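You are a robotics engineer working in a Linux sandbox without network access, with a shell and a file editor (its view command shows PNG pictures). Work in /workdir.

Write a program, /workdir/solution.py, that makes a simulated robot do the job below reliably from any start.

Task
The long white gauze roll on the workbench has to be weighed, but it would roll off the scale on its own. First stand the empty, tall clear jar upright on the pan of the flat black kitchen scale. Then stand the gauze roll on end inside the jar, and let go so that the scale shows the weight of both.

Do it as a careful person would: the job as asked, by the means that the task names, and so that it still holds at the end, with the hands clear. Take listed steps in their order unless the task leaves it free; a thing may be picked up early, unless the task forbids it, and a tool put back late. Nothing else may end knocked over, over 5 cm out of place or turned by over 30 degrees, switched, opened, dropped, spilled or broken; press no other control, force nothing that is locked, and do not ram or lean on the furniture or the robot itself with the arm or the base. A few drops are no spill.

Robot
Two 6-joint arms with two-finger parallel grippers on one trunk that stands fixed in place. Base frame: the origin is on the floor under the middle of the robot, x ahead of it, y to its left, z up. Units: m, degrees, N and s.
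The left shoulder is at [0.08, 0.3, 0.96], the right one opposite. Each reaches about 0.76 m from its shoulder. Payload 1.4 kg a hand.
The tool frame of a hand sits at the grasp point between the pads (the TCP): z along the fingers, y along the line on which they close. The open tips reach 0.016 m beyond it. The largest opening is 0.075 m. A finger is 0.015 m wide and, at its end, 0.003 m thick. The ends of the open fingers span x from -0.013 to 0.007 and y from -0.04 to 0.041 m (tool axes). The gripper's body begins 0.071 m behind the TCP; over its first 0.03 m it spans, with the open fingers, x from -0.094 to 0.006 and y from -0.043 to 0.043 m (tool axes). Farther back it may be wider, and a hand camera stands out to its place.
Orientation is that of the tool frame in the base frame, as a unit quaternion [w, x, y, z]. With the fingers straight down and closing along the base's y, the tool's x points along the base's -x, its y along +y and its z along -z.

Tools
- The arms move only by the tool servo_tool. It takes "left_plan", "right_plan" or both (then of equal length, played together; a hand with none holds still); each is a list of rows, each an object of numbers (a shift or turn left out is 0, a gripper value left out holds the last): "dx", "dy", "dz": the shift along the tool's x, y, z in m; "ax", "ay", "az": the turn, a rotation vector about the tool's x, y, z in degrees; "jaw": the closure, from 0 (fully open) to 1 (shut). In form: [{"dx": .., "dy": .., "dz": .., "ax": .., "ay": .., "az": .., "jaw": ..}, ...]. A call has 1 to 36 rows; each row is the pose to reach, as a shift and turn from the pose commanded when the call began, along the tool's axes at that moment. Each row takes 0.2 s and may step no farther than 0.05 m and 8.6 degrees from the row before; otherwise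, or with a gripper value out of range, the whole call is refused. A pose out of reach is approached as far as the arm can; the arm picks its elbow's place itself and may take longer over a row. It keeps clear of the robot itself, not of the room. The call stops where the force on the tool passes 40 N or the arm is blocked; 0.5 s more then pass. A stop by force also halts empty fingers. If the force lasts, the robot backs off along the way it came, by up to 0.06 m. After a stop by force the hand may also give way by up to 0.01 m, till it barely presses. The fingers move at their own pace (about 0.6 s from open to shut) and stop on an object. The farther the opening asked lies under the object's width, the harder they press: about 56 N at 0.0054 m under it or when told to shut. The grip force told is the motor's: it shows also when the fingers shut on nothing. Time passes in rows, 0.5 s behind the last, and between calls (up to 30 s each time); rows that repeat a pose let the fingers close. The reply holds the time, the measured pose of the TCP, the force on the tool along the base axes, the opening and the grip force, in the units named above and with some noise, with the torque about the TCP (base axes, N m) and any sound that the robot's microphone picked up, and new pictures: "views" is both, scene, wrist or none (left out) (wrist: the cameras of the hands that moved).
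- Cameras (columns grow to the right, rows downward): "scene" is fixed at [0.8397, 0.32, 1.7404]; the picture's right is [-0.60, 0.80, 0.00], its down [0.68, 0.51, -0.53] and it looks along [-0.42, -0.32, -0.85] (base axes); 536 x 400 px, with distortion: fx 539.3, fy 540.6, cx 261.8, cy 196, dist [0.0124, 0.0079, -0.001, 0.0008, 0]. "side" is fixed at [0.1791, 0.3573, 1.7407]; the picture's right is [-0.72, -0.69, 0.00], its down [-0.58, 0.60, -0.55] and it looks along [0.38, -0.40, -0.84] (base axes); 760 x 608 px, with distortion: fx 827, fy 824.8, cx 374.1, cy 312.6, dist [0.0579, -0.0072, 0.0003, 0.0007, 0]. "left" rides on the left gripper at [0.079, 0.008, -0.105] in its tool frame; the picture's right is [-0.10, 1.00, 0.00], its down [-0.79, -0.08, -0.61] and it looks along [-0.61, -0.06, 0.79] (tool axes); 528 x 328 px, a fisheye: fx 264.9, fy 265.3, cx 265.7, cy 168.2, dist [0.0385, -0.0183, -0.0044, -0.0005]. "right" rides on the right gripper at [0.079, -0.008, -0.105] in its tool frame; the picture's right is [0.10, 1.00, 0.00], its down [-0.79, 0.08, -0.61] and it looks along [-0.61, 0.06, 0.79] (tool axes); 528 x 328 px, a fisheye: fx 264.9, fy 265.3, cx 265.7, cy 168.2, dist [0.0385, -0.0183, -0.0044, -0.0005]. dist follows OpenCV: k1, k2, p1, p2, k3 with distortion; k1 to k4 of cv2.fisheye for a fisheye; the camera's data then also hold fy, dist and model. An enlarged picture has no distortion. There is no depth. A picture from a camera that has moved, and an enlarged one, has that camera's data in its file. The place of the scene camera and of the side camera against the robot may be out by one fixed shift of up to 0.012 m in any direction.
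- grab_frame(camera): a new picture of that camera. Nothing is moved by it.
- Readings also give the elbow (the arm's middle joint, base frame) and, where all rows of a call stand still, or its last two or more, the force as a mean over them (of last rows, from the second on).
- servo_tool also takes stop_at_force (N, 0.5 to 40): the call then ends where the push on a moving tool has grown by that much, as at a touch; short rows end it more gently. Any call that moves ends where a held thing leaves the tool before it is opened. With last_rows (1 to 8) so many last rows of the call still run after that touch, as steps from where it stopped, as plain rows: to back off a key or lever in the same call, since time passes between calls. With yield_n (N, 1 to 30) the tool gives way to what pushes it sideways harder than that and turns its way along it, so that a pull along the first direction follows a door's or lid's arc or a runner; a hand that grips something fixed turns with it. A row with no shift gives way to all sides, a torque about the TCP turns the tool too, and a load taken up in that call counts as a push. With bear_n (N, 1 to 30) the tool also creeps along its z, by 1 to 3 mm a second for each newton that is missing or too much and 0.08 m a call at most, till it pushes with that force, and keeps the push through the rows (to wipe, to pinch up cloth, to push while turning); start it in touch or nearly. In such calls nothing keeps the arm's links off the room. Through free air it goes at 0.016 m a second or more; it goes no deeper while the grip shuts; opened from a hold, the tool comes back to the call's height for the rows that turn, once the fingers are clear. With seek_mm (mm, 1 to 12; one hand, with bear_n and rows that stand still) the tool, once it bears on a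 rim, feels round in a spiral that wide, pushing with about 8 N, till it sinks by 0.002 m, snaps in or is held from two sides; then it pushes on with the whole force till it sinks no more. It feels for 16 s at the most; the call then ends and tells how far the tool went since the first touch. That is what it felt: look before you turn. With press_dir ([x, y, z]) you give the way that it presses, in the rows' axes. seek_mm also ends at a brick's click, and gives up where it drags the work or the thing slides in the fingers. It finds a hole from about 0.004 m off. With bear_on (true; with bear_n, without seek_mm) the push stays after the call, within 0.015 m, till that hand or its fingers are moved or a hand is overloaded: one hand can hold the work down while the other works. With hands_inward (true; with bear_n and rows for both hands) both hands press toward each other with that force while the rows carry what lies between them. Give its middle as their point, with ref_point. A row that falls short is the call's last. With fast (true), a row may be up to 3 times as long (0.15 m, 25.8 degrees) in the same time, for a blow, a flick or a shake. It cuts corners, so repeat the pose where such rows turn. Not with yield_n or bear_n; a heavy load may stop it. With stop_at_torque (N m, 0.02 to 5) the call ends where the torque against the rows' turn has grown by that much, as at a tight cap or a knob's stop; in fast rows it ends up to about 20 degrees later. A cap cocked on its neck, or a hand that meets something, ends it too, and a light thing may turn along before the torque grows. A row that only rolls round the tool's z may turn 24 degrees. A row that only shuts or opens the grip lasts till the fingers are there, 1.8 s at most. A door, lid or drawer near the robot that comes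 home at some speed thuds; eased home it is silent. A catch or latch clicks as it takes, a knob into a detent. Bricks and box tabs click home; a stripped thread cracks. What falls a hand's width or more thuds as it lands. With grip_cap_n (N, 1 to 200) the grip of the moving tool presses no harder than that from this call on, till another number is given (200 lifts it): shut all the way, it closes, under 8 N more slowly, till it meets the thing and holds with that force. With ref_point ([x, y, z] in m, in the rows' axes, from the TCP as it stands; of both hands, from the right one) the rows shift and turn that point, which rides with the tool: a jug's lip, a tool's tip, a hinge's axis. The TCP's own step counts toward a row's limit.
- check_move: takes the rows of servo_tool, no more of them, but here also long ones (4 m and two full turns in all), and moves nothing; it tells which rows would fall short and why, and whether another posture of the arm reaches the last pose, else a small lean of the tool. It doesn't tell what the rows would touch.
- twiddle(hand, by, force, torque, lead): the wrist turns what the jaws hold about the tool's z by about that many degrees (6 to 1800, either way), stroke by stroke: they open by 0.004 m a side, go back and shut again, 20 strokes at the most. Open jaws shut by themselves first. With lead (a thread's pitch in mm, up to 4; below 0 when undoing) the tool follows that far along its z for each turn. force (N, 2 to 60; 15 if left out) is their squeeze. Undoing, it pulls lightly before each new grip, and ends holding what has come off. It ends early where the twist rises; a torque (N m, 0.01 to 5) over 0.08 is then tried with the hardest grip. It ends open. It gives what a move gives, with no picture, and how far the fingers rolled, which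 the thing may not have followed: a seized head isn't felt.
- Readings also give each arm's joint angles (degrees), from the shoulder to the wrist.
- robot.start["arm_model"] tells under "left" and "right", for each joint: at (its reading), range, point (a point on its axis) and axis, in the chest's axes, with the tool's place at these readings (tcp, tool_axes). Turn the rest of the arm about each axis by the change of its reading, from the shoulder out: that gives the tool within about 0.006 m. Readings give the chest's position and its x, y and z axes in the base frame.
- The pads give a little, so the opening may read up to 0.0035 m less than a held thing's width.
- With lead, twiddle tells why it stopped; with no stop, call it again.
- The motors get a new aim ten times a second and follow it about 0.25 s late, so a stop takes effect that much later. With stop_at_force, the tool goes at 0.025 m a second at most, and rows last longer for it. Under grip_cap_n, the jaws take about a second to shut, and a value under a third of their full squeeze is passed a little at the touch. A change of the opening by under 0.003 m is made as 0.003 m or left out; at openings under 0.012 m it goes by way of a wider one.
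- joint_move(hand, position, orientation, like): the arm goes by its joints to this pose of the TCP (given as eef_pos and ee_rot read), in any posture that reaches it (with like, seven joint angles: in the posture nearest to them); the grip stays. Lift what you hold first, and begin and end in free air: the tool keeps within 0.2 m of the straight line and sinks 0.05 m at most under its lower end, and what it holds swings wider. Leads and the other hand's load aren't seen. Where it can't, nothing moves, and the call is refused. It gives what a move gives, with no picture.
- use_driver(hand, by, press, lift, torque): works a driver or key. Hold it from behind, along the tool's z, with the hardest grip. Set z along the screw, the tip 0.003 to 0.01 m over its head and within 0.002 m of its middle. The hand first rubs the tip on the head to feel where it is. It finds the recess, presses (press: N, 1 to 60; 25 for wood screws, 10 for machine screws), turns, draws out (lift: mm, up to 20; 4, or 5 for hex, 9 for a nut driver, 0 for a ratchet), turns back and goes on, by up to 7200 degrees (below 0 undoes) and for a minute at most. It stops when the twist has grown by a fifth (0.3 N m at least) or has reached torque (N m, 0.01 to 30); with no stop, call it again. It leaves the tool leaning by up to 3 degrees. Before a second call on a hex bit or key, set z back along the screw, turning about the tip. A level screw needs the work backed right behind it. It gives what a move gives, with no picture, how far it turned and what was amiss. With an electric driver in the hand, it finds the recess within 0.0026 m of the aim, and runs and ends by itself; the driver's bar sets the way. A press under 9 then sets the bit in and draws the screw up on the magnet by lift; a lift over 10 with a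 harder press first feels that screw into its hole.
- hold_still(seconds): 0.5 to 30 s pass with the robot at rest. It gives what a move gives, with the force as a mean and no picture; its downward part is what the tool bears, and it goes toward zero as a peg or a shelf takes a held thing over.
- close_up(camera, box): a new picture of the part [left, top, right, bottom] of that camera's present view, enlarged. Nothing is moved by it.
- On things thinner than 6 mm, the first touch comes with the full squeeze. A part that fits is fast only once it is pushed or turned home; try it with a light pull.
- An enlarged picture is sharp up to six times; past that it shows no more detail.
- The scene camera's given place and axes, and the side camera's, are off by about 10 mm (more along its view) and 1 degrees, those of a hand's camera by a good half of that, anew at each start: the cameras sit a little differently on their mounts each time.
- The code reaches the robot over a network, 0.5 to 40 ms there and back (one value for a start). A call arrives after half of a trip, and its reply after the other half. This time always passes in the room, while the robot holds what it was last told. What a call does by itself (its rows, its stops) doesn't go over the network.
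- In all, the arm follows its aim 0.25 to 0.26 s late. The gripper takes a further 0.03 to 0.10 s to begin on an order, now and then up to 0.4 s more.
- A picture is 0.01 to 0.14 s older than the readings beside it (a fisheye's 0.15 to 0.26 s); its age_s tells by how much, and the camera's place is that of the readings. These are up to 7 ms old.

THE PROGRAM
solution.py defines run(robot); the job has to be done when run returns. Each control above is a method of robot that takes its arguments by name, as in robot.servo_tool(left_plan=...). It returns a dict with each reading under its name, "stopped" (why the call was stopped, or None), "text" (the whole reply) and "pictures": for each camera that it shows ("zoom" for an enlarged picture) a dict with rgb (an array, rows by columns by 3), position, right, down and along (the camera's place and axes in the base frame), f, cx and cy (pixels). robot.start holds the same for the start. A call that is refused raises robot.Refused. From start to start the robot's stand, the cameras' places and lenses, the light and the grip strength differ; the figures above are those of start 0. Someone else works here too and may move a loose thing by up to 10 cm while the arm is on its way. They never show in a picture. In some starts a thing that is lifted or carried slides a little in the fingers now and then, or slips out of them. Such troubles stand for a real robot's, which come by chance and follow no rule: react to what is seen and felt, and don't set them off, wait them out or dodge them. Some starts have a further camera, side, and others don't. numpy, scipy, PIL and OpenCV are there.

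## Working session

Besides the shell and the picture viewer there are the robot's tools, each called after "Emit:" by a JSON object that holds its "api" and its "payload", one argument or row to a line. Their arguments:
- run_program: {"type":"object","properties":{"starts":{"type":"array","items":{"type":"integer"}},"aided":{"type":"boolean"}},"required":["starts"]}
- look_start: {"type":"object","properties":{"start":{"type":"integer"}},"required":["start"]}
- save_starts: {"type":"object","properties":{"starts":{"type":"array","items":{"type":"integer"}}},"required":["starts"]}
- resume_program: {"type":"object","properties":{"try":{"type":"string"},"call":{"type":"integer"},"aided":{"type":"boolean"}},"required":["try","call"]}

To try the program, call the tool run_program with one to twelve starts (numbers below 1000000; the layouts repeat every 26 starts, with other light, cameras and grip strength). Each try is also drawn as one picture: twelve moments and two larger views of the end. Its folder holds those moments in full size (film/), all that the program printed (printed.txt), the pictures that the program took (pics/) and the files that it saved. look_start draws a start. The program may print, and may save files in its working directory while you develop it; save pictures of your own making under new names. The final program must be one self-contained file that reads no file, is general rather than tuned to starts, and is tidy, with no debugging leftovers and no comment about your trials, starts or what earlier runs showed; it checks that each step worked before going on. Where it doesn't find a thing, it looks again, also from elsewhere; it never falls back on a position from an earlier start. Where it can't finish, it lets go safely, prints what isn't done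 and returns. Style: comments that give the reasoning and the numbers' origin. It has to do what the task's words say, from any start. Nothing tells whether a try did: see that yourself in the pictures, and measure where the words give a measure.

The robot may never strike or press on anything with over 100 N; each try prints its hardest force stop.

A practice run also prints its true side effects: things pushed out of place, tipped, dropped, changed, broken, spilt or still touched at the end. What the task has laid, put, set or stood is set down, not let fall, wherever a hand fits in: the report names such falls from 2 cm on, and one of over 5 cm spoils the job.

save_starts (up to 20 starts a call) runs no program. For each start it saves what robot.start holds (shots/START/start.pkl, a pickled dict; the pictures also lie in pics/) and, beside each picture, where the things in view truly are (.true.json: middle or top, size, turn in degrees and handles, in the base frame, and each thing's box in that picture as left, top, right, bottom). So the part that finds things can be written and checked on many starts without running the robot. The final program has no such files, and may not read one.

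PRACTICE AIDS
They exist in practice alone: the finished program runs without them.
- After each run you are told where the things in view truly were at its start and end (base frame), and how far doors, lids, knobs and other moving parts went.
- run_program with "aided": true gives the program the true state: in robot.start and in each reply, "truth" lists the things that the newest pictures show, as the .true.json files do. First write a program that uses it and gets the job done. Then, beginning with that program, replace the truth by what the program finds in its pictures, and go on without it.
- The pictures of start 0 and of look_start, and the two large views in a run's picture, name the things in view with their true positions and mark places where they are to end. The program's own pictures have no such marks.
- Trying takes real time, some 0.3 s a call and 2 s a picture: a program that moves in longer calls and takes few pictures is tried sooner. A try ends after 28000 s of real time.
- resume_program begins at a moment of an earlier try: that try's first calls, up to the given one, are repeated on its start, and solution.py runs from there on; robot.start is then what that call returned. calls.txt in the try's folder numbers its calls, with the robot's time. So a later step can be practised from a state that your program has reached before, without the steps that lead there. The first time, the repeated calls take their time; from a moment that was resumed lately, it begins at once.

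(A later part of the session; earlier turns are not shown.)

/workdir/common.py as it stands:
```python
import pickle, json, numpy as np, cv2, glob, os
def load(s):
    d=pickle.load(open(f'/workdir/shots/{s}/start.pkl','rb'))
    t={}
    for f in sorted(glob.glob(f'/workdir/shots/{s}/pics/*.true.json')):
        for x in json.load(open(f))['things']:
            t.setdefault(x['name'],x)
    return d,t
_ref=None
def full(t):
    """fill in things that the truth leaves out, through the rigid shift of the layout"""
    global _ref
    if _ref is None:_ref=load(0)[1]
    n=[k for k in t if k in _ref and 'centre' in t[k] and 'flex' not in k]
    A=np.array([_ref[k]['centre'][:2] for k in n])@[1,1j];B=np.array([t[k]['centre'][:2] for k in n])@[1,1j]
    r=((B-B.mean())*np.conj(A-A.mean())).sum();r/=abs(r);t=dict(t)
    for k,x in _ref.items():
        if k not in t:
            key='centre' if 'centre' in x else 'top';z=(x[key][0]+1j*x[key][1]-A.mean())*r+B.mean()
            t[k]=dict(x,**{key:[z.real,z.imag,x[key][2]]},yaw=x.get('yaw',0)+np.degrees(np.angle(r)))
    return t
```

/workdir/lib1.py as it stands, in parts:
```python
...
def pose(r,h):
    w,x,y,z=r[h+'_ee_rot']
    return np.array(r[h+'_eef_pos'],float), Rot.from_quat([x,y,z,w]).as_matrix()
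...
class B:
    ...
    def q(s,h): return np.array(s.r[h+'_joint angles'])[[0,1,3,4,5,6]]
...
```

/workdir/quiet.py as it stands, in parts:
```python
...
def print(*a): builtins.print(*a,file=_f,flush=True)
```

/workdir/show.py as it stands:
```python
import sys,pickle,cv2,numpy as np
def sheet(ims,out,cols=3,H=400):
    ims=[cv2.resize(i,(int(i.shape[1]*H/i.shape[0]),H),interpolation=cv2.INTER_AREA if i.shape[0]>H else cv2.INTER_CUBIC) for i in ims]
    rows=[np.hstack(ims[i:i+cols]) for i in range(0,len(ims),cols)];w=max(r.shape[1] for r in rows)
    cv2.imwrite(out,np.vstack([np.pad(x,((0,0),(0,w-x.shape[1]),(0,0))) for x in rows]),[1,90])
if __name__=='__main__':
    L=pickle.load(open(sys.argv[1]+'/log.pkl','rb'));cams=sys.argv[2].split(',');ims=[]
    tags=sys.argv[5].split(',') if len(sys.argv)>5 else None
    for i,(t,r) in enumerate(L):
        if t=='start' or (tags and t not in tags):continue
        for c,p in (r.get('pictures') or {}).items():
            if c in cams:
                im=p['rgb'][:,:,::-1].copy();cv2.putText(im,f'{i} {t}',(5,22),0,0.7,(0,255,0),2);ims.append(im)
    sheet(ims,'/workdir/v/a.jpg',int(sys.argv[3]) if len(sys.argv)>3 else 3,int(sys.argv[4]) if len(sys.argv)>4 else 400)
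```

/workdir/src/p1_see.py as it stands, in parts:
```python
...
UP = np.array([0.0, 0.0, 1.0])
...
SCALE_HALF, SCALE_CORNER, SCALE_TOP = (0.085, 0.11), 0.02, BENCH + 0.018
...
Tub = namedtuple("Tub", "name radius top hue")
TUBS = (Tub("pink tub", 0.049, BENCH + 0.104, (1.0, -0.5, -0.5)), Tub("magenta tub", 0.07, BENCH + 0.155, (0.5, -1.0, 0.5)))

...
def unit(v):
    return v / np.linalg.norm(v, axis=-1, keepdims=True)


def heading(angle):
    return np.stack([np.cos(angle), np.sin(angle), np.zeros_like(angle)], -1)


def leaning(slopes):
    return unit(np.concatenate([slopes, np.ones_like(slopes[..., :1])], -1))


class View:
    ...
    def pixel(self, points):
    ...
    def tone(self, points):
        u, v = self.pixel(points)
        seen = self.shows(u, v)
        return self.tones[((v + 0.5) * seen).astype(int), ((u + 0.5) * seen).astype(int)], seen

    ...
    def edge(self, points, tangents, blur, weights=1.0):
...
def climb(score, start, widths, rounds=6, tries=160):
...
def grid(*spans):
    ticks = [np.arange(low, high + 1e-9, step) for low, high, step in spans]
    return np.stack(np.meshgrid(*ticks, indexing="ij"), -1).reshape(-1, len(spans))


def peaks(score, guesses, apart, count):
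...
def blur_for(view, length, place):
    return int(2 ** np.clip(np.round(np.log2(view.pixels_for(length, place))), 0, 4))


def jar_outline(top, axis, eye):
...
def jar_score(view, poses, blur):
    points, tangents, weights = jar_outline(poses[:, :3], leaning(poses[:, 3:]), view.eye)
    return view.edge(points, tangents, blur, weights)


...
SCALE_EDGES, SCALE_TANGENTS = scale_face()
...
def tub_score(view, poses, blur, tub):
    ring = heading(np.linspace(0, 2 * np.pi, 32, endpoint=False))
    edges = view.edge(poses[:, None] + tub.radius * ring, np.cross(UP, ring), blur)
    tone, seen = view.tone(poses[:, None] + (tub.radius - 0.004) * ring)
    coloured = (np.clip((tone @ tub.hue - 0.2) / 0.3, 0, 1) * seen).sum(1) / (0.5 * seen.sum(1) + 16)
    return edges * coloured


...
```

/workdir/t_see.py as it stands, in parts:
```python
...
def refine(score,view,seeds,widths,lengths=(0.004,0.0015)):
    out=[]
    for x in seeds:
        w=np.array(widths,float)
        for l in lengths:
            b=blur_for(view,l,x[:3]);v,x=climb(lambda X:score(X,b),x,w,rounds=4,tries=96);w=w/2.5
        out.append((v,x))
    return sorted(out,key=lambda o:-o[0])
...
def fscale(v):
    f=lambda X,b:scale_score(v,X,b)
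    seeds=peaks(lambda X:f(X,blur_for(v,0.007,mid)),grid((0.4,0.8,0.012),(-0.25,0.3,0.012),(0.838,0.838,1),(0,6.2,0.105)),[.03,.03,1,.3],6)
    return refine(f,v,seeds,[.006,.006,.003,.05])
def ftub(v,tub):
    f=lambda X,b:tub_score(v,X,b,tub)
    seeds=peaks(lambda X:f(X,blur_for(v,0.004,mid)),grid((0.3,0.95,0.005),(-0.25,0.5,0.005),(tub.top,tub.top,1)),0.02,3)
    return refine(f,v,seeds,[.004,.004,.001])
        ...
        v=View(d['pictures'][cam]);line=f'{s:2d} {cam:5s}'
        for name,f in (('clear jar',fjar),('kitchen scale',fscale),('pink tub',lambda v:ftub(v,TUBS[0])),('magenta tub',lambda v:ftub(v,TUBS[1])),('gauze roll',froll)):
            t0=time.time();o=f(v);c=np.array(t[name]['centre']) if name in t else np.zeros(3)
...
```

```bash
cd /workdir && cat > t_jar.py <<'E'
import sys,time,pickle
sys.path.insert(0,'src')
from p1_see import *
from common import load,full
from t_see import *
# true jar poses in each fixed picture: truth + offset of the tub/scale fit, then a tight fit
out={}
rows=[]
for s in range(40):
    d,t=load(s);t=full(t)
    for cam in('scene','side'):
        v=View(d['pictures'][cam]);c=np.array(t['pink tub']['centre'])
        f=lambda X,b:tub_score(v,X,b,TUBS[0])
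        seeds=peaks(lambda X:f(X,2),grid((c[0]-.05,c[0]+.05,0.005),(c[1]-.05,c[1]+.05,0.005),(.924,.924,1)),0.02,1)
        sc,x=refine(f,v,seeds,[.004,.004,.0001])[0];off=x[:2]-c[:2]
        j=np.r_[np.array(t['clear jar']['centre'][:2])+off+[0.003,0],0.992,0,0]
        sj,xj=refine(lambda X,b:jar_score(v,X,b),v,[j],[.003,.003,.002,.01,.01],(0.002,0.0015))[0]
        out[s,cam]=xj
        P,T,W=jar_outline(xj[None,:3],leaning(xj[None,3:]),v.eye);P=P[0]
        ax=leaning(xj[None,3:])[0];rad=P-xj[:3];rad=unit(rad-np.outer(rad@ax,ax))
        idx=np.r_[58+9:58+31,58+32+9:58+32+31]
        a,ok=v.tone(P[idx]-0.005*rad[idx]);b,ok2=v.tone(P[idx]+0.005*rad[idx]);rows.append(np.c_[a,b][ok&ok2])
        print(s,cam,round(sj,2),((xj-j)*1000).round(0))
pickle.dump(out,open('jartruth.pkl','wb'))
R=np.vstack(rows)
im=np.full((500,1500,3),255,np.uint8)
for k in range(3):
    cv2.line(im,(k*500,500),(k*500+500,0),(0,0,0))
    for a,b in zip(R[:,k],R[:,3+k]): cv2.circle(im,(int(k*500+(b-2.5)/3.2*500),int(500-(a-2.5)/3.2*500)),1,(200,0,0),-1)
cv2.imwrite('v/a.jpg',im)
E
python3 t_jar.py | awk '{printf "%s; ", $0} NR%4==0{print ""}'
```

```text
0 scene 0.23 [  2.  -1.  -0. -11. -13.]; 0 side 0.14 [  0.   3.  -1.  25. -18.]; 1 scene 0.13 [ -2.   0.  -3. -26. -13.]; 1 side 0.15 [-2.  7.  3. 32.  2.]; 
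2 scene 0.2 [  2.  -0.  -3. -12. -18.]; 2 side 0.21 [ 4. -5.  4.  1. 17.]; 3 scene 0.19 [-2.  1. -1. 12. -7.]; 3 side 0.2 [ -0.  -3.   5. -26.   3.]; 
4 scene 0.2 [ -1.   1.  -1. -12.  -4.]; 4 side 0.14 [ -5.  -0.   3. -24.  25.]; 5 scene 0.19 [  0.  -5.  -2. -21. -14.]; 5 side 0.18 [ -6.  -4.  -4.  25. -14.]; 
6 scene 0.21 [-4.  6.  3. -2. -2.]; 6 side 0.19 [  0.  -1.  -5. -16. -25.]; 7 scene 0.14 [ -1.   6.   4. -35.   5.]; 7 side 0.15 [ -4.  -1.  -2. -22.  -0.]; 
8 scene 0.17 [-4.  5.  1. 14. 31.]; 8 side 0.15 [ -5.   3.  -1. -17.   7.]; 9 scene 0.18 [ -3.  -1.   3. -21. -20.]; 9 side 0.2 [ 0.  0.  0. 12.  8.]; 
10 scene 0.16 [ -5.  -4.  -5.  17. -18.]; 10 side 0.16 [ 0. -3.  6. -1. -4.]; 11 scene 0.21 [ -5.   2.  -1.  13. -41.]; 11 side 0.23 [ 2. -0.  2. -7.  9.]; 
12 scene 0.19 [-0.  3.  1. 15.  8.]; 12 side 0.17 [ 0. -1.  1. 10.  6.]; 13 scene 0.19 [  1.   6.   3.  -1. -16.]; 13 side 0.18 [-10.  11.   6.   5.  11.]; 
14 scene 0.16 [-1.  2. -1.  9. -6.]; 14 side 0.18 [  1.   5.  -2. -20. -11.]; 15 scene 0.2 [  3.  -0.   2. -37. -25.]; 15 side 0.14 [-4. -0. -4.  4.  6.]; 
16 scene 0.16 [-2. -6. -6. 19. 19.]; 16 side 0.2 [-1.  2.  2. -9.  9.]; 17 scene 0.17 [-6.  2. -3.  6.  4.]; 17 side 0.19 [ -3.   3.  -2.   2. -11.]; 
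18 scene 0.21 [  1.   3.  -1.  -4. -13.]; 18 side 0.16 [-2. -3.  0. -3. -5.]; 19 scene 0.15 [ 2.  5.  1.  3. 18.]; 19 side 0.2 [-2. -9. -6.  6. -5.]; 
20 scene 0.18 [  0.   2.   1. -12.  -5.]; 20 side 0.16 [ -4.   5.   2.   1. -10.]; 21 scene 0.14 [ -6.  -4.  -4. -13. -32.]; 21 side 0.19 [-4.  2. -2. 15.  2.]; 
22 scene 0.18 [ -5.   0.  -5.   5. -38.]; 22 side 0.16 [ -4.  -2.   2.   2. -12.]; 23 scene 0.14 [ -1.  -2.  -1.   8. -30.]; 23 side 0.19 [-4.  4. -4.  5.  7.]; 
24 scene 0.21 [  0.  -5.  -1. -20. -20.]; 24 side 0.16 [ -4.   3.  -5.   2. -20.]; 25 scene 0.17 [ -0.   0.  -3.  -5. -10.]; 25 side 0.11 [ -4.   1.  -1. -23. -21.]; 
26 scene 0.13 [-2. -0. -5. -2.  4.]; 26 side 0.16 [ -5.   8.   2. -18.  25.]; 27 scene 0.16 [-7. -2. -5. 27.  7.]; 27 side 0.18 [ -3.   3.  -5.  16. -34.]; 
28 scene 0.21 [  2.   4.   4. -41. -13.]; 28 side 0.16 [ 0. -2.  2. -1.  2.]; 29 scene 0.13 [ -6.  -1.  -1. -13. -45.]; 29 side 0.13 [  2.  -0.  -2. -14.  -8.]; 
30 scene 0.15 [  0.  -1.   0.   5. -34.]; 30 side 0.23 [  2.   1.   1. -13. -18.]; 31 scene 0.15 [ -1.  -3.   2. -19. -12.]; 31 side 0.18 [-9. -1.  1.  8. 43.]; 
32 scene 0.21 [ 4.  5.  3. 12. 14.]; 32 side 0.16 [-7.  5. -1.  0. 10.]; 33 scene 0.1 [-8. -0. -2. -4. 13.]; 33 side 0.19 [ -2.  -1.   3. -13.   2.]; 
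34 scene 0.07 [ -3.   8.   4. -14.  38.]; 34 side 0.13 [  5.   7.   2. -32.  -2.]; 35 scene 0.18 [-0.  2. -5. -7. -6.]; 35 side 0.19 [ 3.  0.  2. -8. 10.]; 
36 scene 0.17 [-0. -0. -2. 27. -2.]; 36 side 0.1 [  1.  -7.  -4.  -4. -35.]; 37 scene 0.18 [ -4.   2.   1. -29.   2.]; 37 side 0.21 [  3.   4.   2.   1. -19.]; 
38 scene 0.21 [  1.   2.   0. -24.   6.]; 38 side 0.16 [-6.  2. -1. 16. -0.]; 39 scene 0.17 [ -1.   1.   2. -30.  27.]; 39 side 0.19 [ -4.   4.  -4. -13.   6.]; 
```

View /workdir/v/a.jpg

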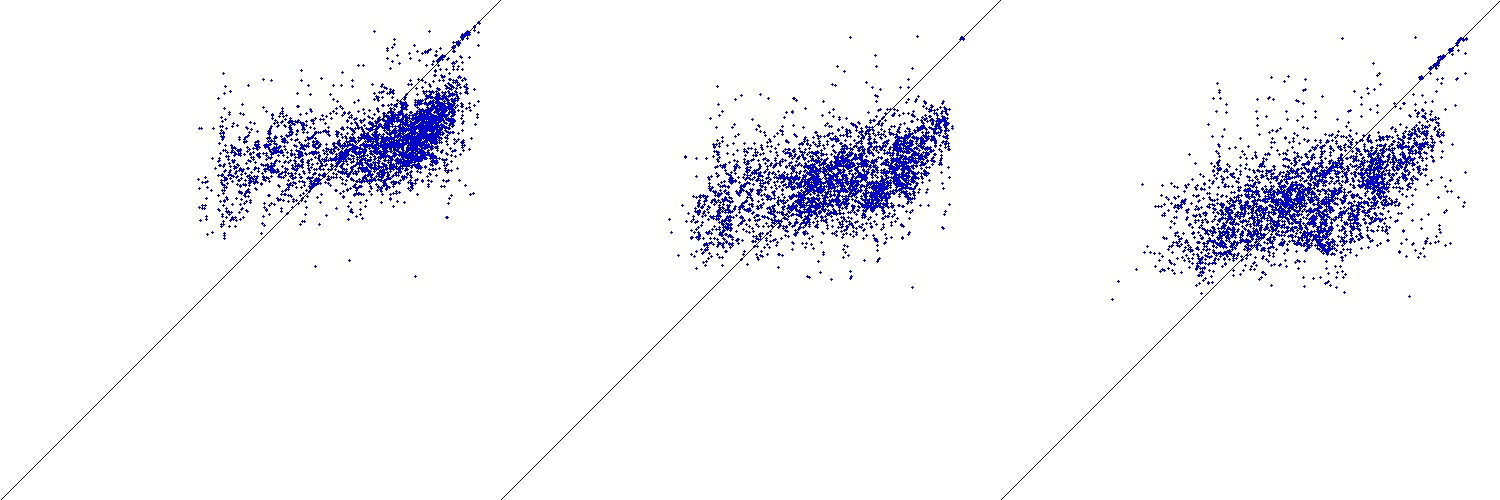

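```bash
cd /workdir && cat > t_jar2.py <<'E'
import sys,time,pickle
sys.path.insert(0,'src')
from p1_see import *
from common import load,full
from t_see import *
JT=pickle.load(open('jartruth.pkl','rb'))
def interior(top,axis,eye):
    across=unit(np.cross(axis,eye-top))
    g=np.array([(a,d) for a in(-0.04,-0.02,0,0.02,0.04) for d in(0.045,0.075,0.105,0.135,0.16)])
    return top[:,None]+g[:,:1]*across[:,None]-g[:,1:]*axis[:,None]
if __name__=='__main__':
  A=[];M=[]
  for s in range(40):
    d,t=load(s)
    for cam in('scene','side'):
        v=View(d['pictures'][cam]);x=JT[s,cam][None]
        a,ok=v.tone(interior(x[:,:3],leaning(x[:,3:]),v.eye));a=a[ok];A.append(a);M.append(np.r_[np.median(a,0),v.tones.mean((0,1)),np.percentile(a[:,1],[10,90])-np.median(a[:,1])])
  M=np.array(M);print(M.mean(0).round(2),M.std(0).round(2),(M[:,:3]-M[:,3:6]).std(0).round(2))
  A=np.vstack(A);F=np.c_[A[:,1],A[:,0]-A[:,1],A[:,2]-A[:,1]];print(np.percentile(F,[1,5,25,50,75,95,99],axis=0).round(2))
  A=[]
  for s in(0,1,4,6,9,13,19):
    L=pickle.load(open(f'runs/007_start{s}/log.pkl','rb'))
    for t,r in L:
        if t in('look1','look2','jar3') and 'zoom' in r['pictures']:
            v=View(r['pictures']['zoom']);c=[q for q in r['truth'] if q['name']=='clear jar'][0]['centre'];x=np.array([[c[0],c[1],c[2]+.086]])
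            a,ok=v.tone(interior(x,UP[None],v.eye));a=a[ok];F=np.c_[a[:,1],a[:,0]-a[:,1],a[:,2]-a[:,1]];print(s,t,np.percentile(F,[10,50,90],axis=0).T.round(2).tolist())
E
python3 t_jar2.py
```

```text
[ 4.93  4.7   4.6   4.82  4.68  4.58 -0.25  0.18] [0.12 0.14 0.2  0.11 0.12 0.12 0.11 0.11] [0.08 0.08 0.13]
[[ 4.16  0.02 -0.3 ]
 [ 4.3   0.06 -0.25]
 [ 4.54  0.15 -0.17]
 [ 4.67  0.22 -0.12]
 [ 4.82  0.27 -0.05]
 [ 5.06  0.36  0.09]
 [ 5.24  0.82  0.65]]
0 look1 [[4.03, 4.34, 4.63], [0.2, 0.27, 0.44], [-0.17, -0.08, 0.16]]
0 look2 [[4.04, 4.22, 4.58], [0.2, 0.28, 0.45], [-0.16, -0.01, 0.18]]
0 jar3 [[4.01, 4.34, 4.52], [0.03, 0.06, 0.16], [0.02, 0.08, 0.1]]
1 look1 [[4.13, 4.43, 4.56], [0.13, 0.24, 0.35], [-0.17, -0.1, 0.09]]
1 look2 [[4.21, 4.5, 4.61], [0.13, 0.25, 0.35], [-0.15, -0.03, 0.09]]
1 jar3 [[4.16, 4.41, 4.74], [0.02, 0.09, 0.16], [-0.01, 0.04, 0.09]]
4 look1 [[4.27, 4.66, 4.83], [0.16, 0.27, 0.31], [-0.22, -0.16, 0.0]]
4 look2 [[4.2, 4.58, 4.72], [0.15, 0.28, 0.5], [-0.21, -0.13, 0.1]]
4 jar3 [[4.17, 4.37, 4.68], [0.13, 0.21, 0.55], [-0.16, -0.07, -0.02]]
9 look1 [[4.05, 4.35, 4.67], [0.12, 0.23, 0.54], [-0.2, -0.09, 0.17]]
9 look2 [[4.01, 4.29, 4.7], [0.12, 0.23, 0.55], [-0.18, -0.02, 0.19]]
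9 jar3 [[4.2, 4.63, 4.91], [0.03, 0.06, 0.18], [0.01, 0.07, 0.1]]
13 look1 [[4.18, 4.6, 4.75], [0.29, 0.34, 0.53], [-0.25, -0.19, -0.0]]
13 look2 [[4.03, 4.51, 4.67], [0.27, 0.35, 0.58], [-0.27, -0.17, 0.04]]
13 jar3 [[4.0, 4.34, 4.4], [0.13, 0.17, 0.25], [-0.11, -0.05, -0.02]]
19 look1 [[4.31, 4.53, 4.65], [0.21, 0.25, 0.37], [-0.24, -0.18, -0.02]]
19 look2 [[4.29, 4.55, 4.75], [0.18, 0.25, 0.38], [-0.23, -0.16, -0.01]]
19 jar3 [[4.11, 4.26, 4.66], [0.06, 0.12, 0.24], [-0.08, -0.03, 0.02]]
```

```bash
cd /workdir && cat > t_jar3.py <<'E'
import sys,time,pickle
sys.path.insert(0,'src')
from p1_see import *
from common import load,full
from t_see import refine,mid
from t_jar2 import interior,JT
def muted(view,X):
    a,ok=view.tone(interior(X[:,:3],leaning(X[:,3:]),view.eye))
    g=a[...,1];level=np.clip(np.median(g,1),4.25,4.85)[:,None]
    m=np.clip(2-np.abs(g-level)/0.25,0,1)*np.clip(2-np.abs(a[...,0]-g-0.22)/0.22,0,1)*np.clip(2-np.abs(a[...,2]-g+0.06)/0.2,0,1)
    return (m*ok).sum(1)/np.maximum(ok.sum(1),1)
G=[np.r_[0:11],np.r_[11:22],np.r_[22:33],np.r_[33:44],np.r_[44:58],np.r_[58:74],np.r_[74:90],np.r_[90:106],np.r_[106:122]]
def parts(view,X,b):
    P,T,W=jar_outline(X[:,:3],leaning(X[:,3:]),view.eye)
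    return np.stack([view.edge(P[:,g],T[:,g],b,W[:,g]+1e-6) for g in G],1)
V={'A':lambda v,X,b:jar_score(v,X,b)*muted(v,X),
   'A2':lambda v,X,b:jar_score(v,X,b)*muted(v,X)**2,
   'B':lambda v,X,b:np.sqrt(np.clip(parts(v,X,b),0,1)+0.005).mean(1)**2*muted(v,X),
   'B2':lambda v,X,b:np.sqrt(np.clip(parts(v,X,b),0,1)+0.005).mean(1)**2*muted(v,X)**2}
res={k:[] for k in V}
cam=sys.argv[1]
for s in range(40):
    d,t=load(s);v=View(d['pictures'][cam]);xt=JT[s,cam]
    for k,fn in V.items():
        f=lambda X,b:fn(v,X,b)
        seeds=peaks(lambda X:f(X,blur_for(v,0.003,mid)),grid((0.35,0.85,0.005),(-0.25,0.45,0.005),(0.992,0.992,1),(0,0,1),(0,0,1)),0.02,6)
        o=refine(f,v,seeds,[.004,.004,.004,.01,.01],(0.003,0.0015))
        good=[a for a,x in o if np.linalg.norm(x[:2]-xt[:2])<0.012];bad=[a for a,x in o if np.linalg.norm(x[:2]-xt[:2])>=0.012]
        res[k].append((max(good+[0]),max(bad+[0])))
for k,r in res.items():
    r=np.array(r);print(cam,k,'fail',np.where(r[:,0]<r[:,1])[0],'good',np.percentile(r[:,0],[5,25,50]).round(3),'bad',np.percentile(r[:,1],[50,75,95]).round(3),'ratio',np.percentile(r[:,0]/r[:,1],[10,25,50]).round(2))
E
export OMP_NUM_THREADS=1; python3 t_jar3.py scene > o1.txt & OMP_NUM_THREADS=1 python3 t_jar3.py side > o2.txt; wait; cat o1.txt o2.txt
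```

```text
scene A fail [21 29 30 34] good [0.1   0.137 0.161] bad [0.125 0.136 0.15 ] ratio [1.   1.09 1.27]
scene A2 fail [14 17 21 29 30 34] good [0.081 0.126 0.15 ] bad [0.12  0.129 0.148] ratio [0.91 1.07 1.28]
scene B fail [29 34] good [0.092 0.125 0.149] bad [0.1   0.113 0.136] ratio [1.06 1.17 1.4 ]
scene B2 fail [14 19 29 34] good [0.066 0.111 0.139] bad [0.089 0.101 0.134] ratio [1.   1.16 1.51]
side A fail [ 4 13 15 29 34] good [0.106 0.14  0.153] bad [0.113 0.136 0.178] ratio [0.96 1.12 1.39]
side A2 fail [13 15 28 34 35] good [0.095 0.13  0.143] bad [0.109 0.123 0.175] ratio [1.   1.08 1.37]
side B fail [13 29 34] good [0.098 0.131 0.145] bad [0.08  0.096 0.162] ratio [1.05 1.34 1.78]
side B2 fail [13 29 34] good [0.091 0.117 0.131] bad [0.075 0.093 0.127] ratio [1.06 1.31 1.87]
```

```bash
cd /workdir && sed -n '1,/^res=/p' t_jar3.py > t_jar4.py && cat >> t_jar4.py <<'E'
from show import sheet
ims=[]
for s,cam in [(14,'scene'),(17,'scene'),(19,'scene'),(21,'scene'),(29,'scene'),(30,'scene'),(34,'scene'),(33,'scene'),(7,'scene'),(13,'side'),(29,'side'),(34,'side')]:
    d,t=load(s);v=View(d['pictures'][cam]);xt=JT[s,cam]
    f=lambda X,b:V['B'](v,X,b)
    seeds=peaks(lambda X:f(X,blur_for(v,0.003,mid)),grid((0.35,0.85,0.005),(-0.25,0.45,0.005),(0.992,0.992,1),(0,0,1),(0,0,1)),0.02,6)
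    o=refine(f,v,seeds,[.004,.004,.004,.01,.01],(0.003,0.0015))
    im=cv2.resize(d['pictures'][cam]['rgb'][:,:,::-1],None,fx=2,fy=2,interpolation=cv2.INTER_CUBIC)
    for (a,x),col in zip(o[:2],((0,255,0),(255,0,0))):
        P,T,W=jar_outline(x[None,:3],leaning(x[None,3:]),v.eye);u,w=v.pixel(P[0])
        for p,q in zip(u,w): cv2.circle(im,(int(p*2+1),int(q*2+1)),1,col,-1)
    u,w=v.pixel(xt[:3]);u=int(np.clip(u*2,280,im.shape[1]-280));w=int(np.clip(w*2,250,im.shape[0]-250));im=im[w-250:w+250,u-280:u+280].copy()
    cv2.putText(im,f'{s} {o[0][0]:.2f} {o[1][0]:.2f}',(5,22),0,0.7,(0,255,0),2);ims.append(im)
sheet(ims,'v/a.jpg',4,400)
E
python3 t_jar4.py
```

```text
(no output)
```

View /workdir/v/a.jpg

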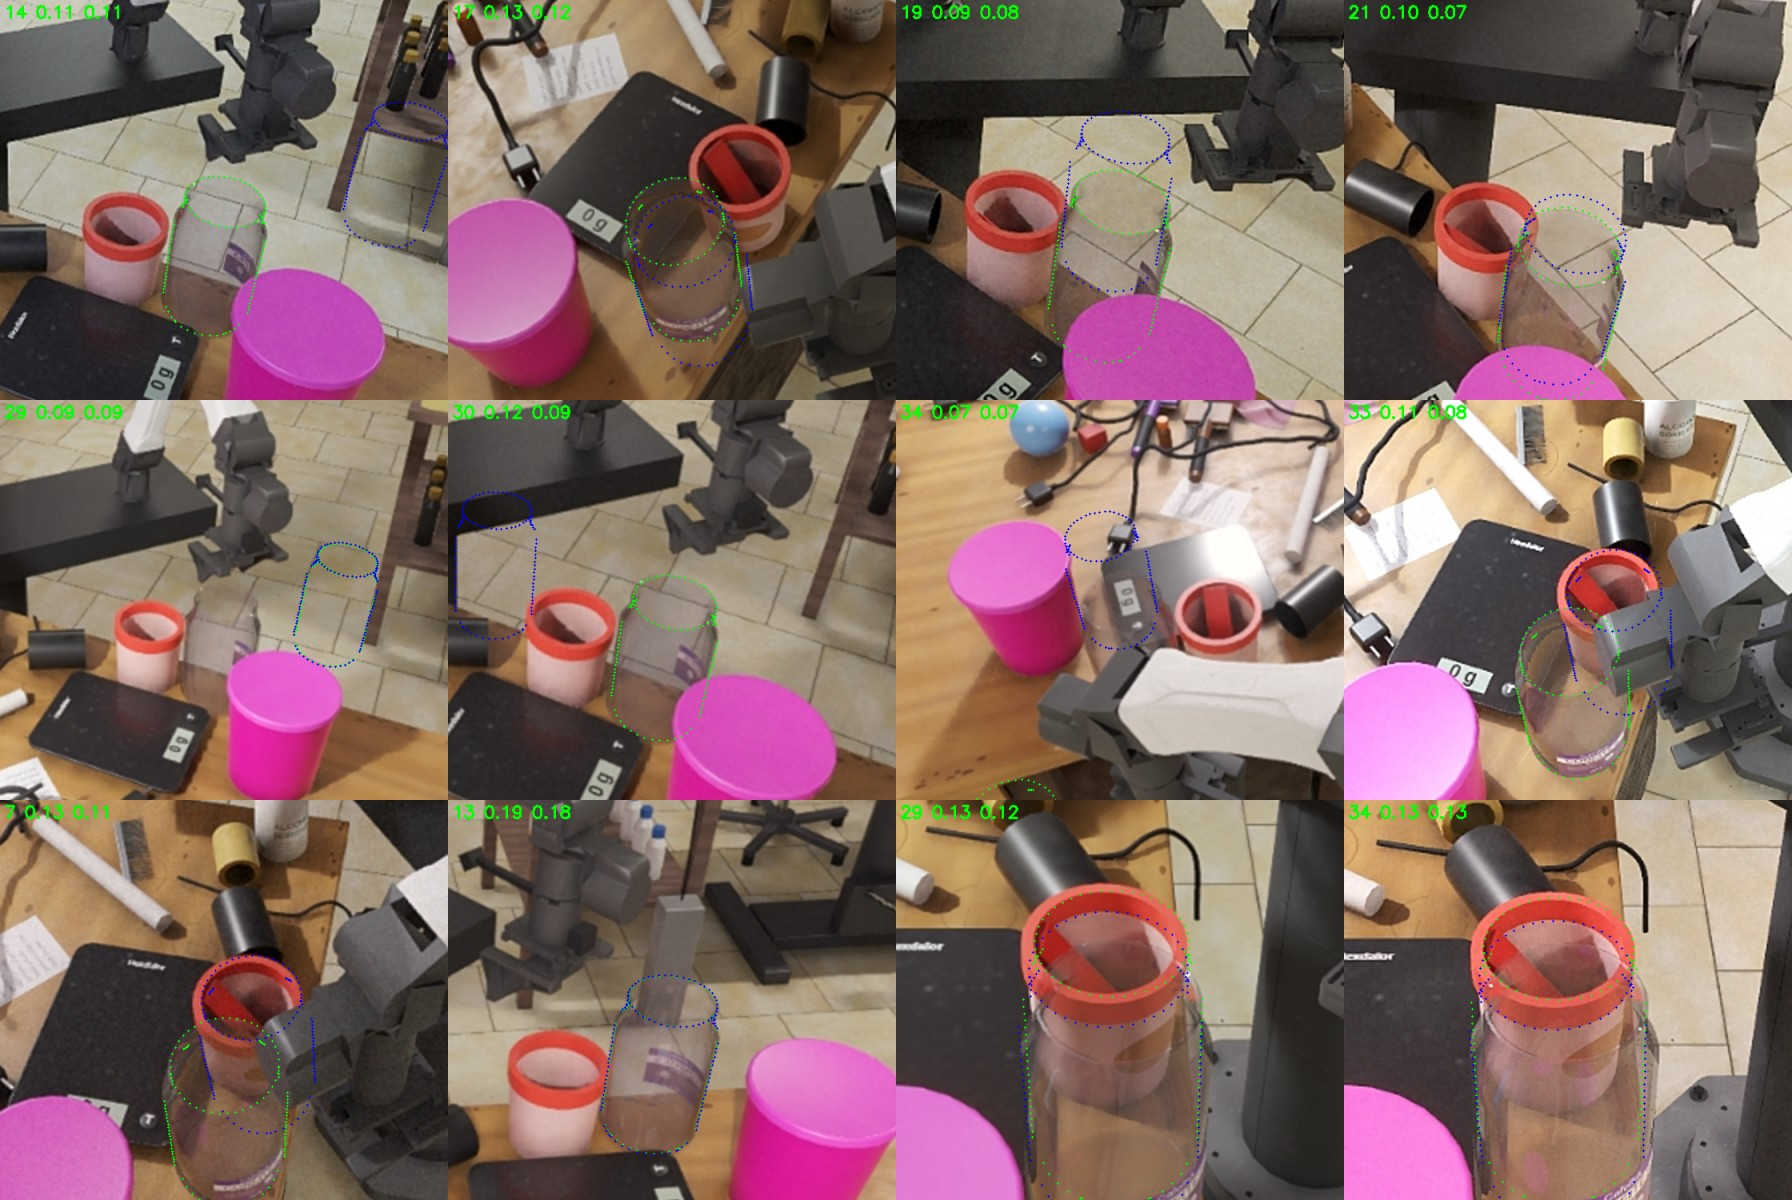

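```bash
cd /workdir && cat > t_reg.py <<'E'
import sys,time,pickle,copy
sys.path.insert(0,'src')
from p1_see import *
from t_see import *
from lib1 import pose
from show import sheet
import p1_see
def ring(tub): 
    r=heading(np.linspace(0,2*np.pi,32,endpoint=False));return tub.radius*r,np.cross(UP,r)
def marks(sc,tubs):
    fr=np.stack([heading(sc[3]-np.pi/2),heading(sc[3])]);M=[(np.r_[sc[:2],SCALE_TOP]+SCALE_EDGES@fr,SCALE_TANGENTS@fr)]
    for t,x in zip(TUBS,tubs):
        P,T=ring(t);M.append((np.r_[x[:2],t.top]+P,T))
    return np.vstack([m[0] for m in M]),np.vstack([m[1] for m in M])
def reg(v,P,T,pivot,seed=0):
    sig=np.array([.05,.05,.05,.02,.02,.01])
    def f(X,b):
        R=Rotation.from_rotvec(X[:,:3]).as_matrix()
        Q=(P-pivot-X[:,None,3:])@R+pivot
        return v.edge(Q,T@R,b)-0.002*((X/sig)**2).sum(1)
    rng=np.random.default_rng(seed);G=rng.standard_normal((12000,6))*sig
    out=[]
    for x in peaks(lambda X:f(X,8),G,sig*0.7,5):
        for b,w in((8,.4),(4,.2),(2,.1),(1,.04)):
            s,x=climb(lambda X:f(X,b),x,sig*w,rounds=6,tries=160)
        out.append((s,x))
    return sorted(out,key=lambda o:-o[0])
ims=[]
for s in(0,1,2,4,6,9,13,19):
    L=pickle.load(open(f'runs/007_start{s}/log.pkl','rb'));v=View(L[0][1]['pictures']['scene'])
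    sc=fscale(v)[0][1];tubs=[ftub(v,t)[0][1] for t in TUBS];P,T=marks(sc,tubs)
    for tag,r in L:
        if tag in('look1','look2') and 'left' in r['pictures']:
            h=View(r['pictures']['left']);p,R=pose(r,'left');t0=time.time();o=reg(h,P,T,p);x=o[0][1]
            print(s,tag,np.round([a for a,_ in o],2),np.degrees(x[:3]).round(1),(x[3:]*1000).round(0),round(time.time()-t0,1))
            im=r['pictures']['left']['rgb'][:,:,::-1].copy();u,w=h.pixel((P-p-x[3:])@Rotation.from_rotvec(x[:3]).as_matrix()+p)
            for a,b in zip(u,w):cv2.circle(im,(int(a),int(b)),1,(0,255,0),-1)
            if s in(0,4,9,13,19,2):ims.append(im)
sheet(ims,'v/a.jpg',3,340)
E
python3 t_reg.py
```

```text
0 look1 [0.3 0.3 0.3 0.3 0.3] [ 0.2 -4.  -0.4] [-20.  21.   1.] 0.5
0 look2 [0.28 0.28 0.28 0.28 0.28] [ 0.7 -2.7  0.5] [-18.  18.   3.] 0.4
1 look1 [0.27 0.27 0.27 0.27 0.27] [0.9 1.3 3.6] [-36.  -2.   8.] 0.4
1 look2 [0.28 0.28 0.28 0.28 0.28] [0.  3.6 1.5] [-34.   8.  -0.] 0.4
2 look1 [0.24 0.24 0.24 0.24 0.24] [ 3.3 -0.   0.1] [-37. -16.  -0.] 0.4
2 look2 [0.28 0.28 0.28 0.28 0.28] [ 3.3  0.8 -2.1] [-30.  -6.  -6.] 0.4
4 look1 [0.27 0.27 0.27 0.27 0.27] [ 1.1 -1.  -0.3] [ -5. -15.   5.] 0.4
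4 look2 [0.26 0.25 0.25 0.24 0.24] [ 2.2  0.4 -0.9] [ -6. -17.  -1.] 0.4
9 look1 [0.24 0.24 0.24 0.24 0.23] [ 0.7 -5.   1.3] [-19.  25.   4.] 0.4
9 look2 [0.26 0.26 0.26 0.26 0.26] [ 0.8 -3.1  0.9] [-11.  21.   1.] 0.4
13 look1 [0.29 0.29 0.28 0.28 0.28] [-3.   2.1  2.4] [-30.  -7.  -5.] 0.4
13 look2 [0.26 0.26 0.26 0.26 0.25] [-3.1  3.9  2.1] [-25.  -9.  -7.] 0.4
19 look1 [0.26 0.26 0.26 0.26 0.26] [-0.2  1.  -1.3] [-13.  -4.   2.] 0.4
19 look2 [0.25 0.25 0.24 0.24 0.24] [ 0.6  1.3 -2. ] [-13.  -8.  -5.] 0.4
```

View /workdir/v/a.jpg

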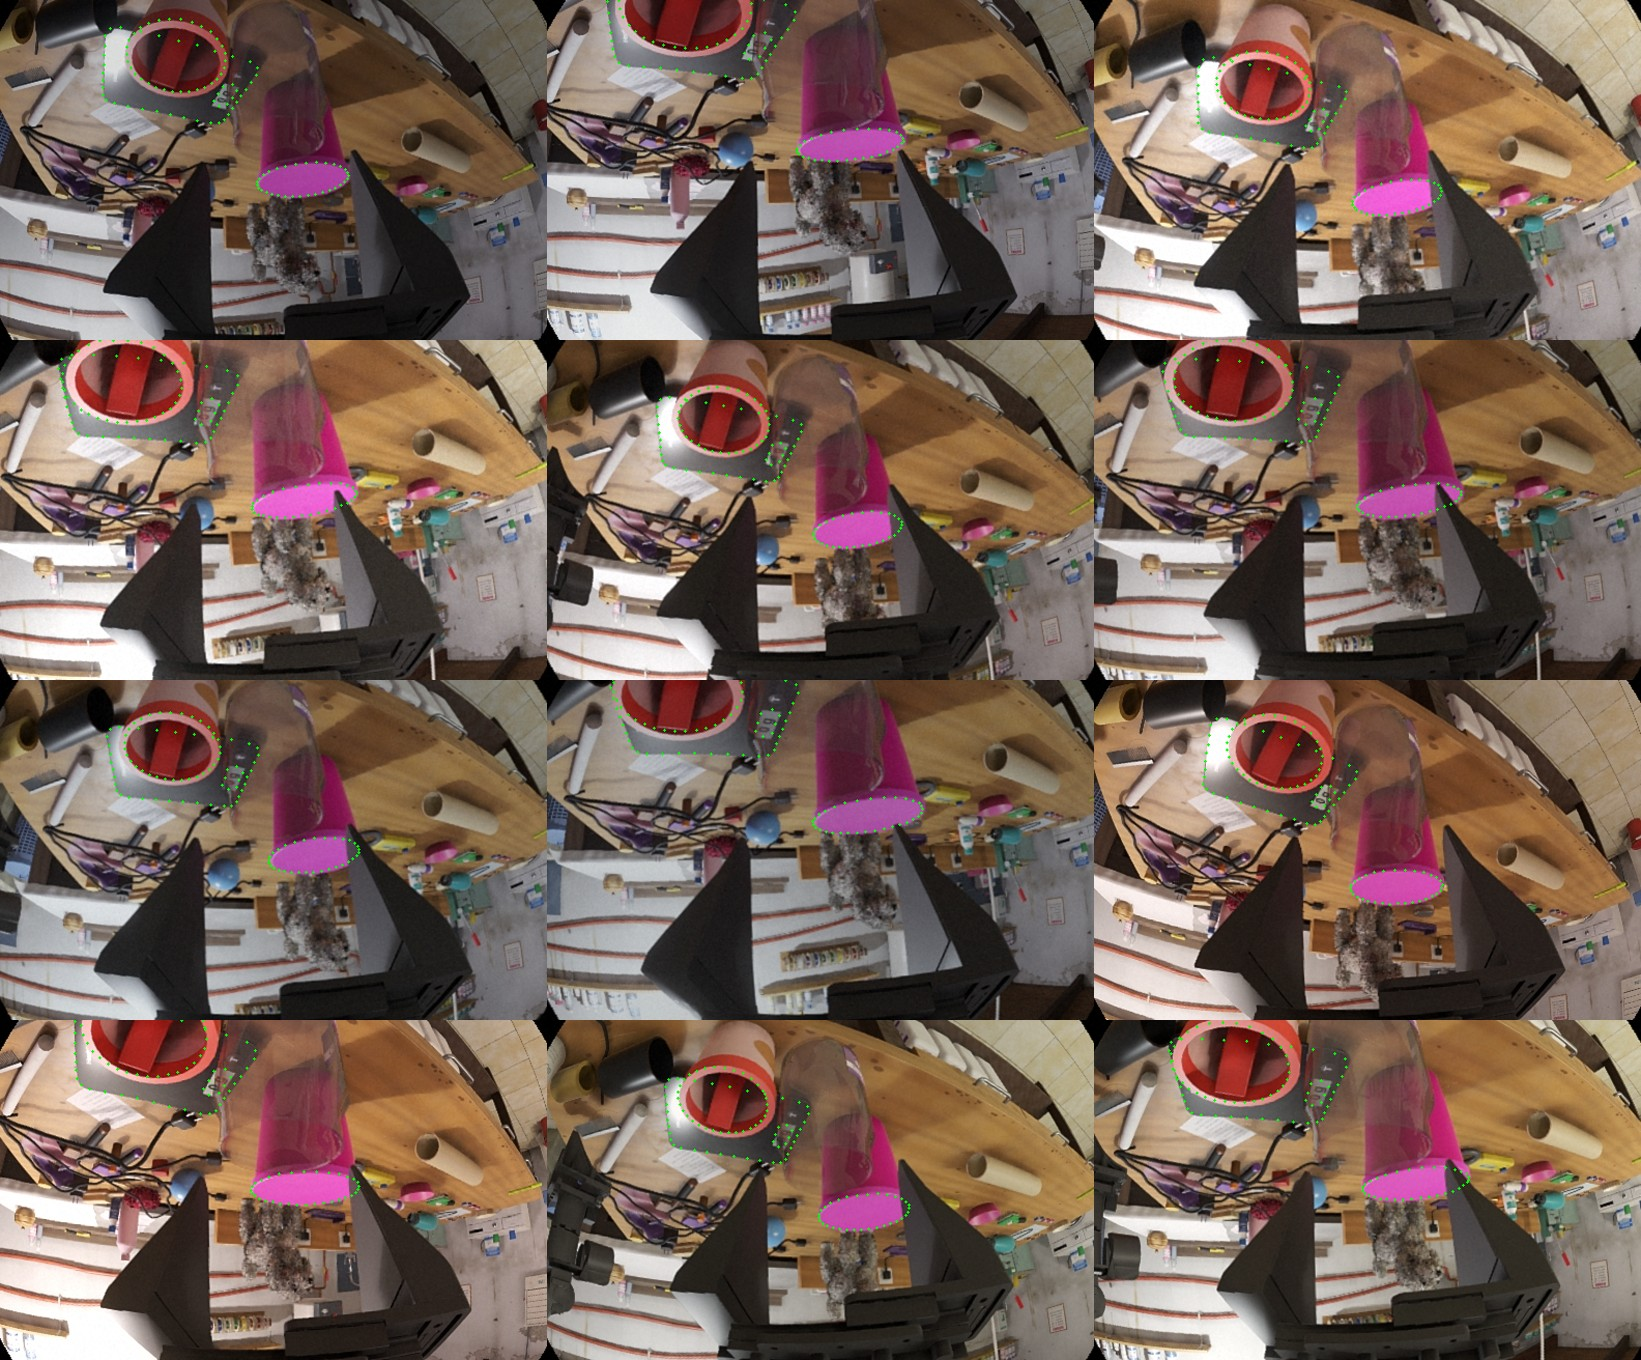

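```bash
cd /workdir && cat > t_cal.py <<'E'
import sys,time,pickle,copy
sys.path.insert(0,'src')
from p1_see import *
from common import load,full
from lib1 import pose
r32=heading(np.linspace(0,2*np.pi,48,endpoint=False))
def model(t,sh):
    y=np.radians(t['kitchen scale']['yaw']+90);fr=np.stack([heading(y-np.pi/2),heading(y)])
    M=[(np.r_[t['kitchen scale']['centre'][:2],SCALE_TOP]+SCALE_EDGES@fr,SCALE_TANGENTS@fr)]
    for k,(n,r,z) in enumerate((('pink tub',0.049,0.924),('magenta tub',0.07,0.975))):
        M.append((np.r_[t[n]['centre'][:2],z+sh[2*k+1]]+(r+sh[2*k])*r32,np.cross(UP,r32)))
    return np.vstack([m[0] for m in M]),np.vstack([m[1] for m in M])
sig=np.array([.02,.02,.02,.015,.015,.012])
def f(v,P,T,pivot,X,b):
    R=Rotation.from_rotvec(X[:,:3]).as_matrix()
    return v.edge((P-pivot-X[:,None,3:])@R+pivot,T@R,b)-0.002*((X/sig)**2).sum(1)
sets=[]
for s in range(0,24):
    d,t=load(s);t=full(t)
    sets.append((View(d['pictures']['side']),t,None))
for s in(0,1,2,4,9,13,19):
    L=pickle.load(open(f'runs/007_start{s}/log.pkl','rb'));t=full({x['name']:x for x in L[0][1]['truth']})
    for tag,r in L:
        if tag in('look1','look2') and 'left' in r['pictures']: sets.append((View(r['pictures']['left']),t,pose(r,'left')[0]))
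sh=np.zeros(4);X=[]
for v,t,p in sets:
    P,T=model(t,sh);p=v.eye if p is None else p;x=np.zeros(6)
    for b,w in((8,1.5),(4,.5),(2,.2),(1,.08)): s,x=climb(lambda X:f(v,P,T,p,X,b),x,sig*w,rounds=6,tries=200)
    X.append(x);v.edge_maps={1:v.edge_maps[1],0:None}
for it in range(2):
  for k in range(4):
    res=[]
    vals=sh[k]+np.array([-.003,-.002,-.001,0,.001,.002,.003])*(1 if k%2==0 else 1.5)
    for val in vals:
        s2=sh.copy();s2[k]=val;tot=[]
        for (v,t,p),x in zip(sets,X):
            P,T=model(t,s2);tot.append(climb(lambda X:f(v,P,T,v.eye if p is None else p,X,1),x,sig*.06,rounds=5,tries=64)[0])
        res.append((np.mean(tot[:24]),np.mean(tot[24:])))
    res=np.array(res);sh[k]=vals[res.sum(1).argmax()];print(k,(vals*1000).round(1),res.T.round(3).tolist())
print(sh)
for (v,t,p),x in list(zip(sets,X))[24:]:
    P,T=model(t,sh);s,x=climb(lambda X:f(v,P,T,p,X,1),x,sig*.15,rounds=12,tries=200);print(round(s,2),np.degrees(x[:3]).round(1),(x[3:]*1000).round(0))
E
python3 t_cal.py
```

```text
0 [-3. -2. -1.  0.  1.  2.  3.] [[0.308, 0.314, 0.316, 0.315, 0.312, 0.309, 0.304], [0.247, 0.259, 0.268, 0.266, 0.256, 0.244, 0.248]]
1 [-4.5 -3.  -1.5  0.   1.5  3.   4.5] [[0.29, 0.301, 0.31, 0.316, 0.32, 0.323, 0.324], [0.248, 0.258, 0.264, 0.268, 0.268, 0.266, 0.26]]
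2 [-3. -2. -1.  0.  1.  2.  3.] [[0.304, 0.316, 0.321, 0.323, 0.32, 0.31, 0.294], [0.256, 0.262, 0.265, 0.266, 0.263, 0.257, 0.248]]
3 [-4.5 -3.  -1.5  0.   1.5  3.   4.5] [[0.31, 0.318, 0.322, 0.323, 0.321, 0.317, 0.31], [0.213, 0.243, 0.258, 0.266, 0.266, 0.259, 0.24]]
0 [-4. -3. -2. -1.  0.  1.  2.] [[0.319, 0.318, 0.322, 0.323, 0.32, 0.318, 0.317], [0.257, 0.256, 0.261, 0.266, 0.259, 0.245, 0.246]]
1 [-1.5  0.   1.5  3.   4.5  6.   7.5] [[0.31, 0.316, 0.32, 0.323, 0.324, 0.324, 0.321], [0.264, 0.268, 0.268, 0.266, 0.26, 0.252, 0.239]]
2 [-3. -2. -1.  0.  1.  2.  3.] [[0.304, 0.316, 0.321, 0.323, 0.32, 0.31, 0.294], [0.256, 0.262, 0.265, 0.266, 0.263, 0.257, 0.248]]
3 [-4.5 -3.  -1.5  0.   1.5  3.   4.5] [[0.31, 0.318, 0.322, 0.323, 0.321, 0.317, 0.31], [0.213, 0.243, 0.258, 0.266, 0.266, 0.259, 0.24]]
[-0.001  0.003  0.     0.   ]
0.31 [ 0.2 -2.9  0.3] [-7. -4.  4.]
0.31 [ 0.4 -2.6  0.6] [-9. -2.  2.]
0.29 [0.4 1.2 2.5] [-11.   3.   6.]
0.26 [0.  4.  0.6] [-4.  8. -2.]
0.28 [ 2.6  0.1 -0.7] [-18.   9.  -3.]
0.25 [ 3.1  1.  -0.8] [-19.  10.  -5.]
0.28 [ 1.7 -1.  -0.6] [-15.   6.   3.]
0.27 [ 2.7  0.6 -0.7] [-17.   4.  -3.]
0.22 [ 0.7 -3.   1.7] [ 2. -2.  7.]
0.28 [ 0.8 -2.3  1.9] [-4. -2.  3.]
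0.29 [-2.6  1.9  3.2] [-10.  -3.  -9.]
0.25 [-3.   3.1  2.6] [-10.  -1. -11.]
0.28 [1.1 0.5 0.4] [-16.   2.   1.]
0.25 [1.6 1.3 0.2] [-17.   2.  -4.]
```

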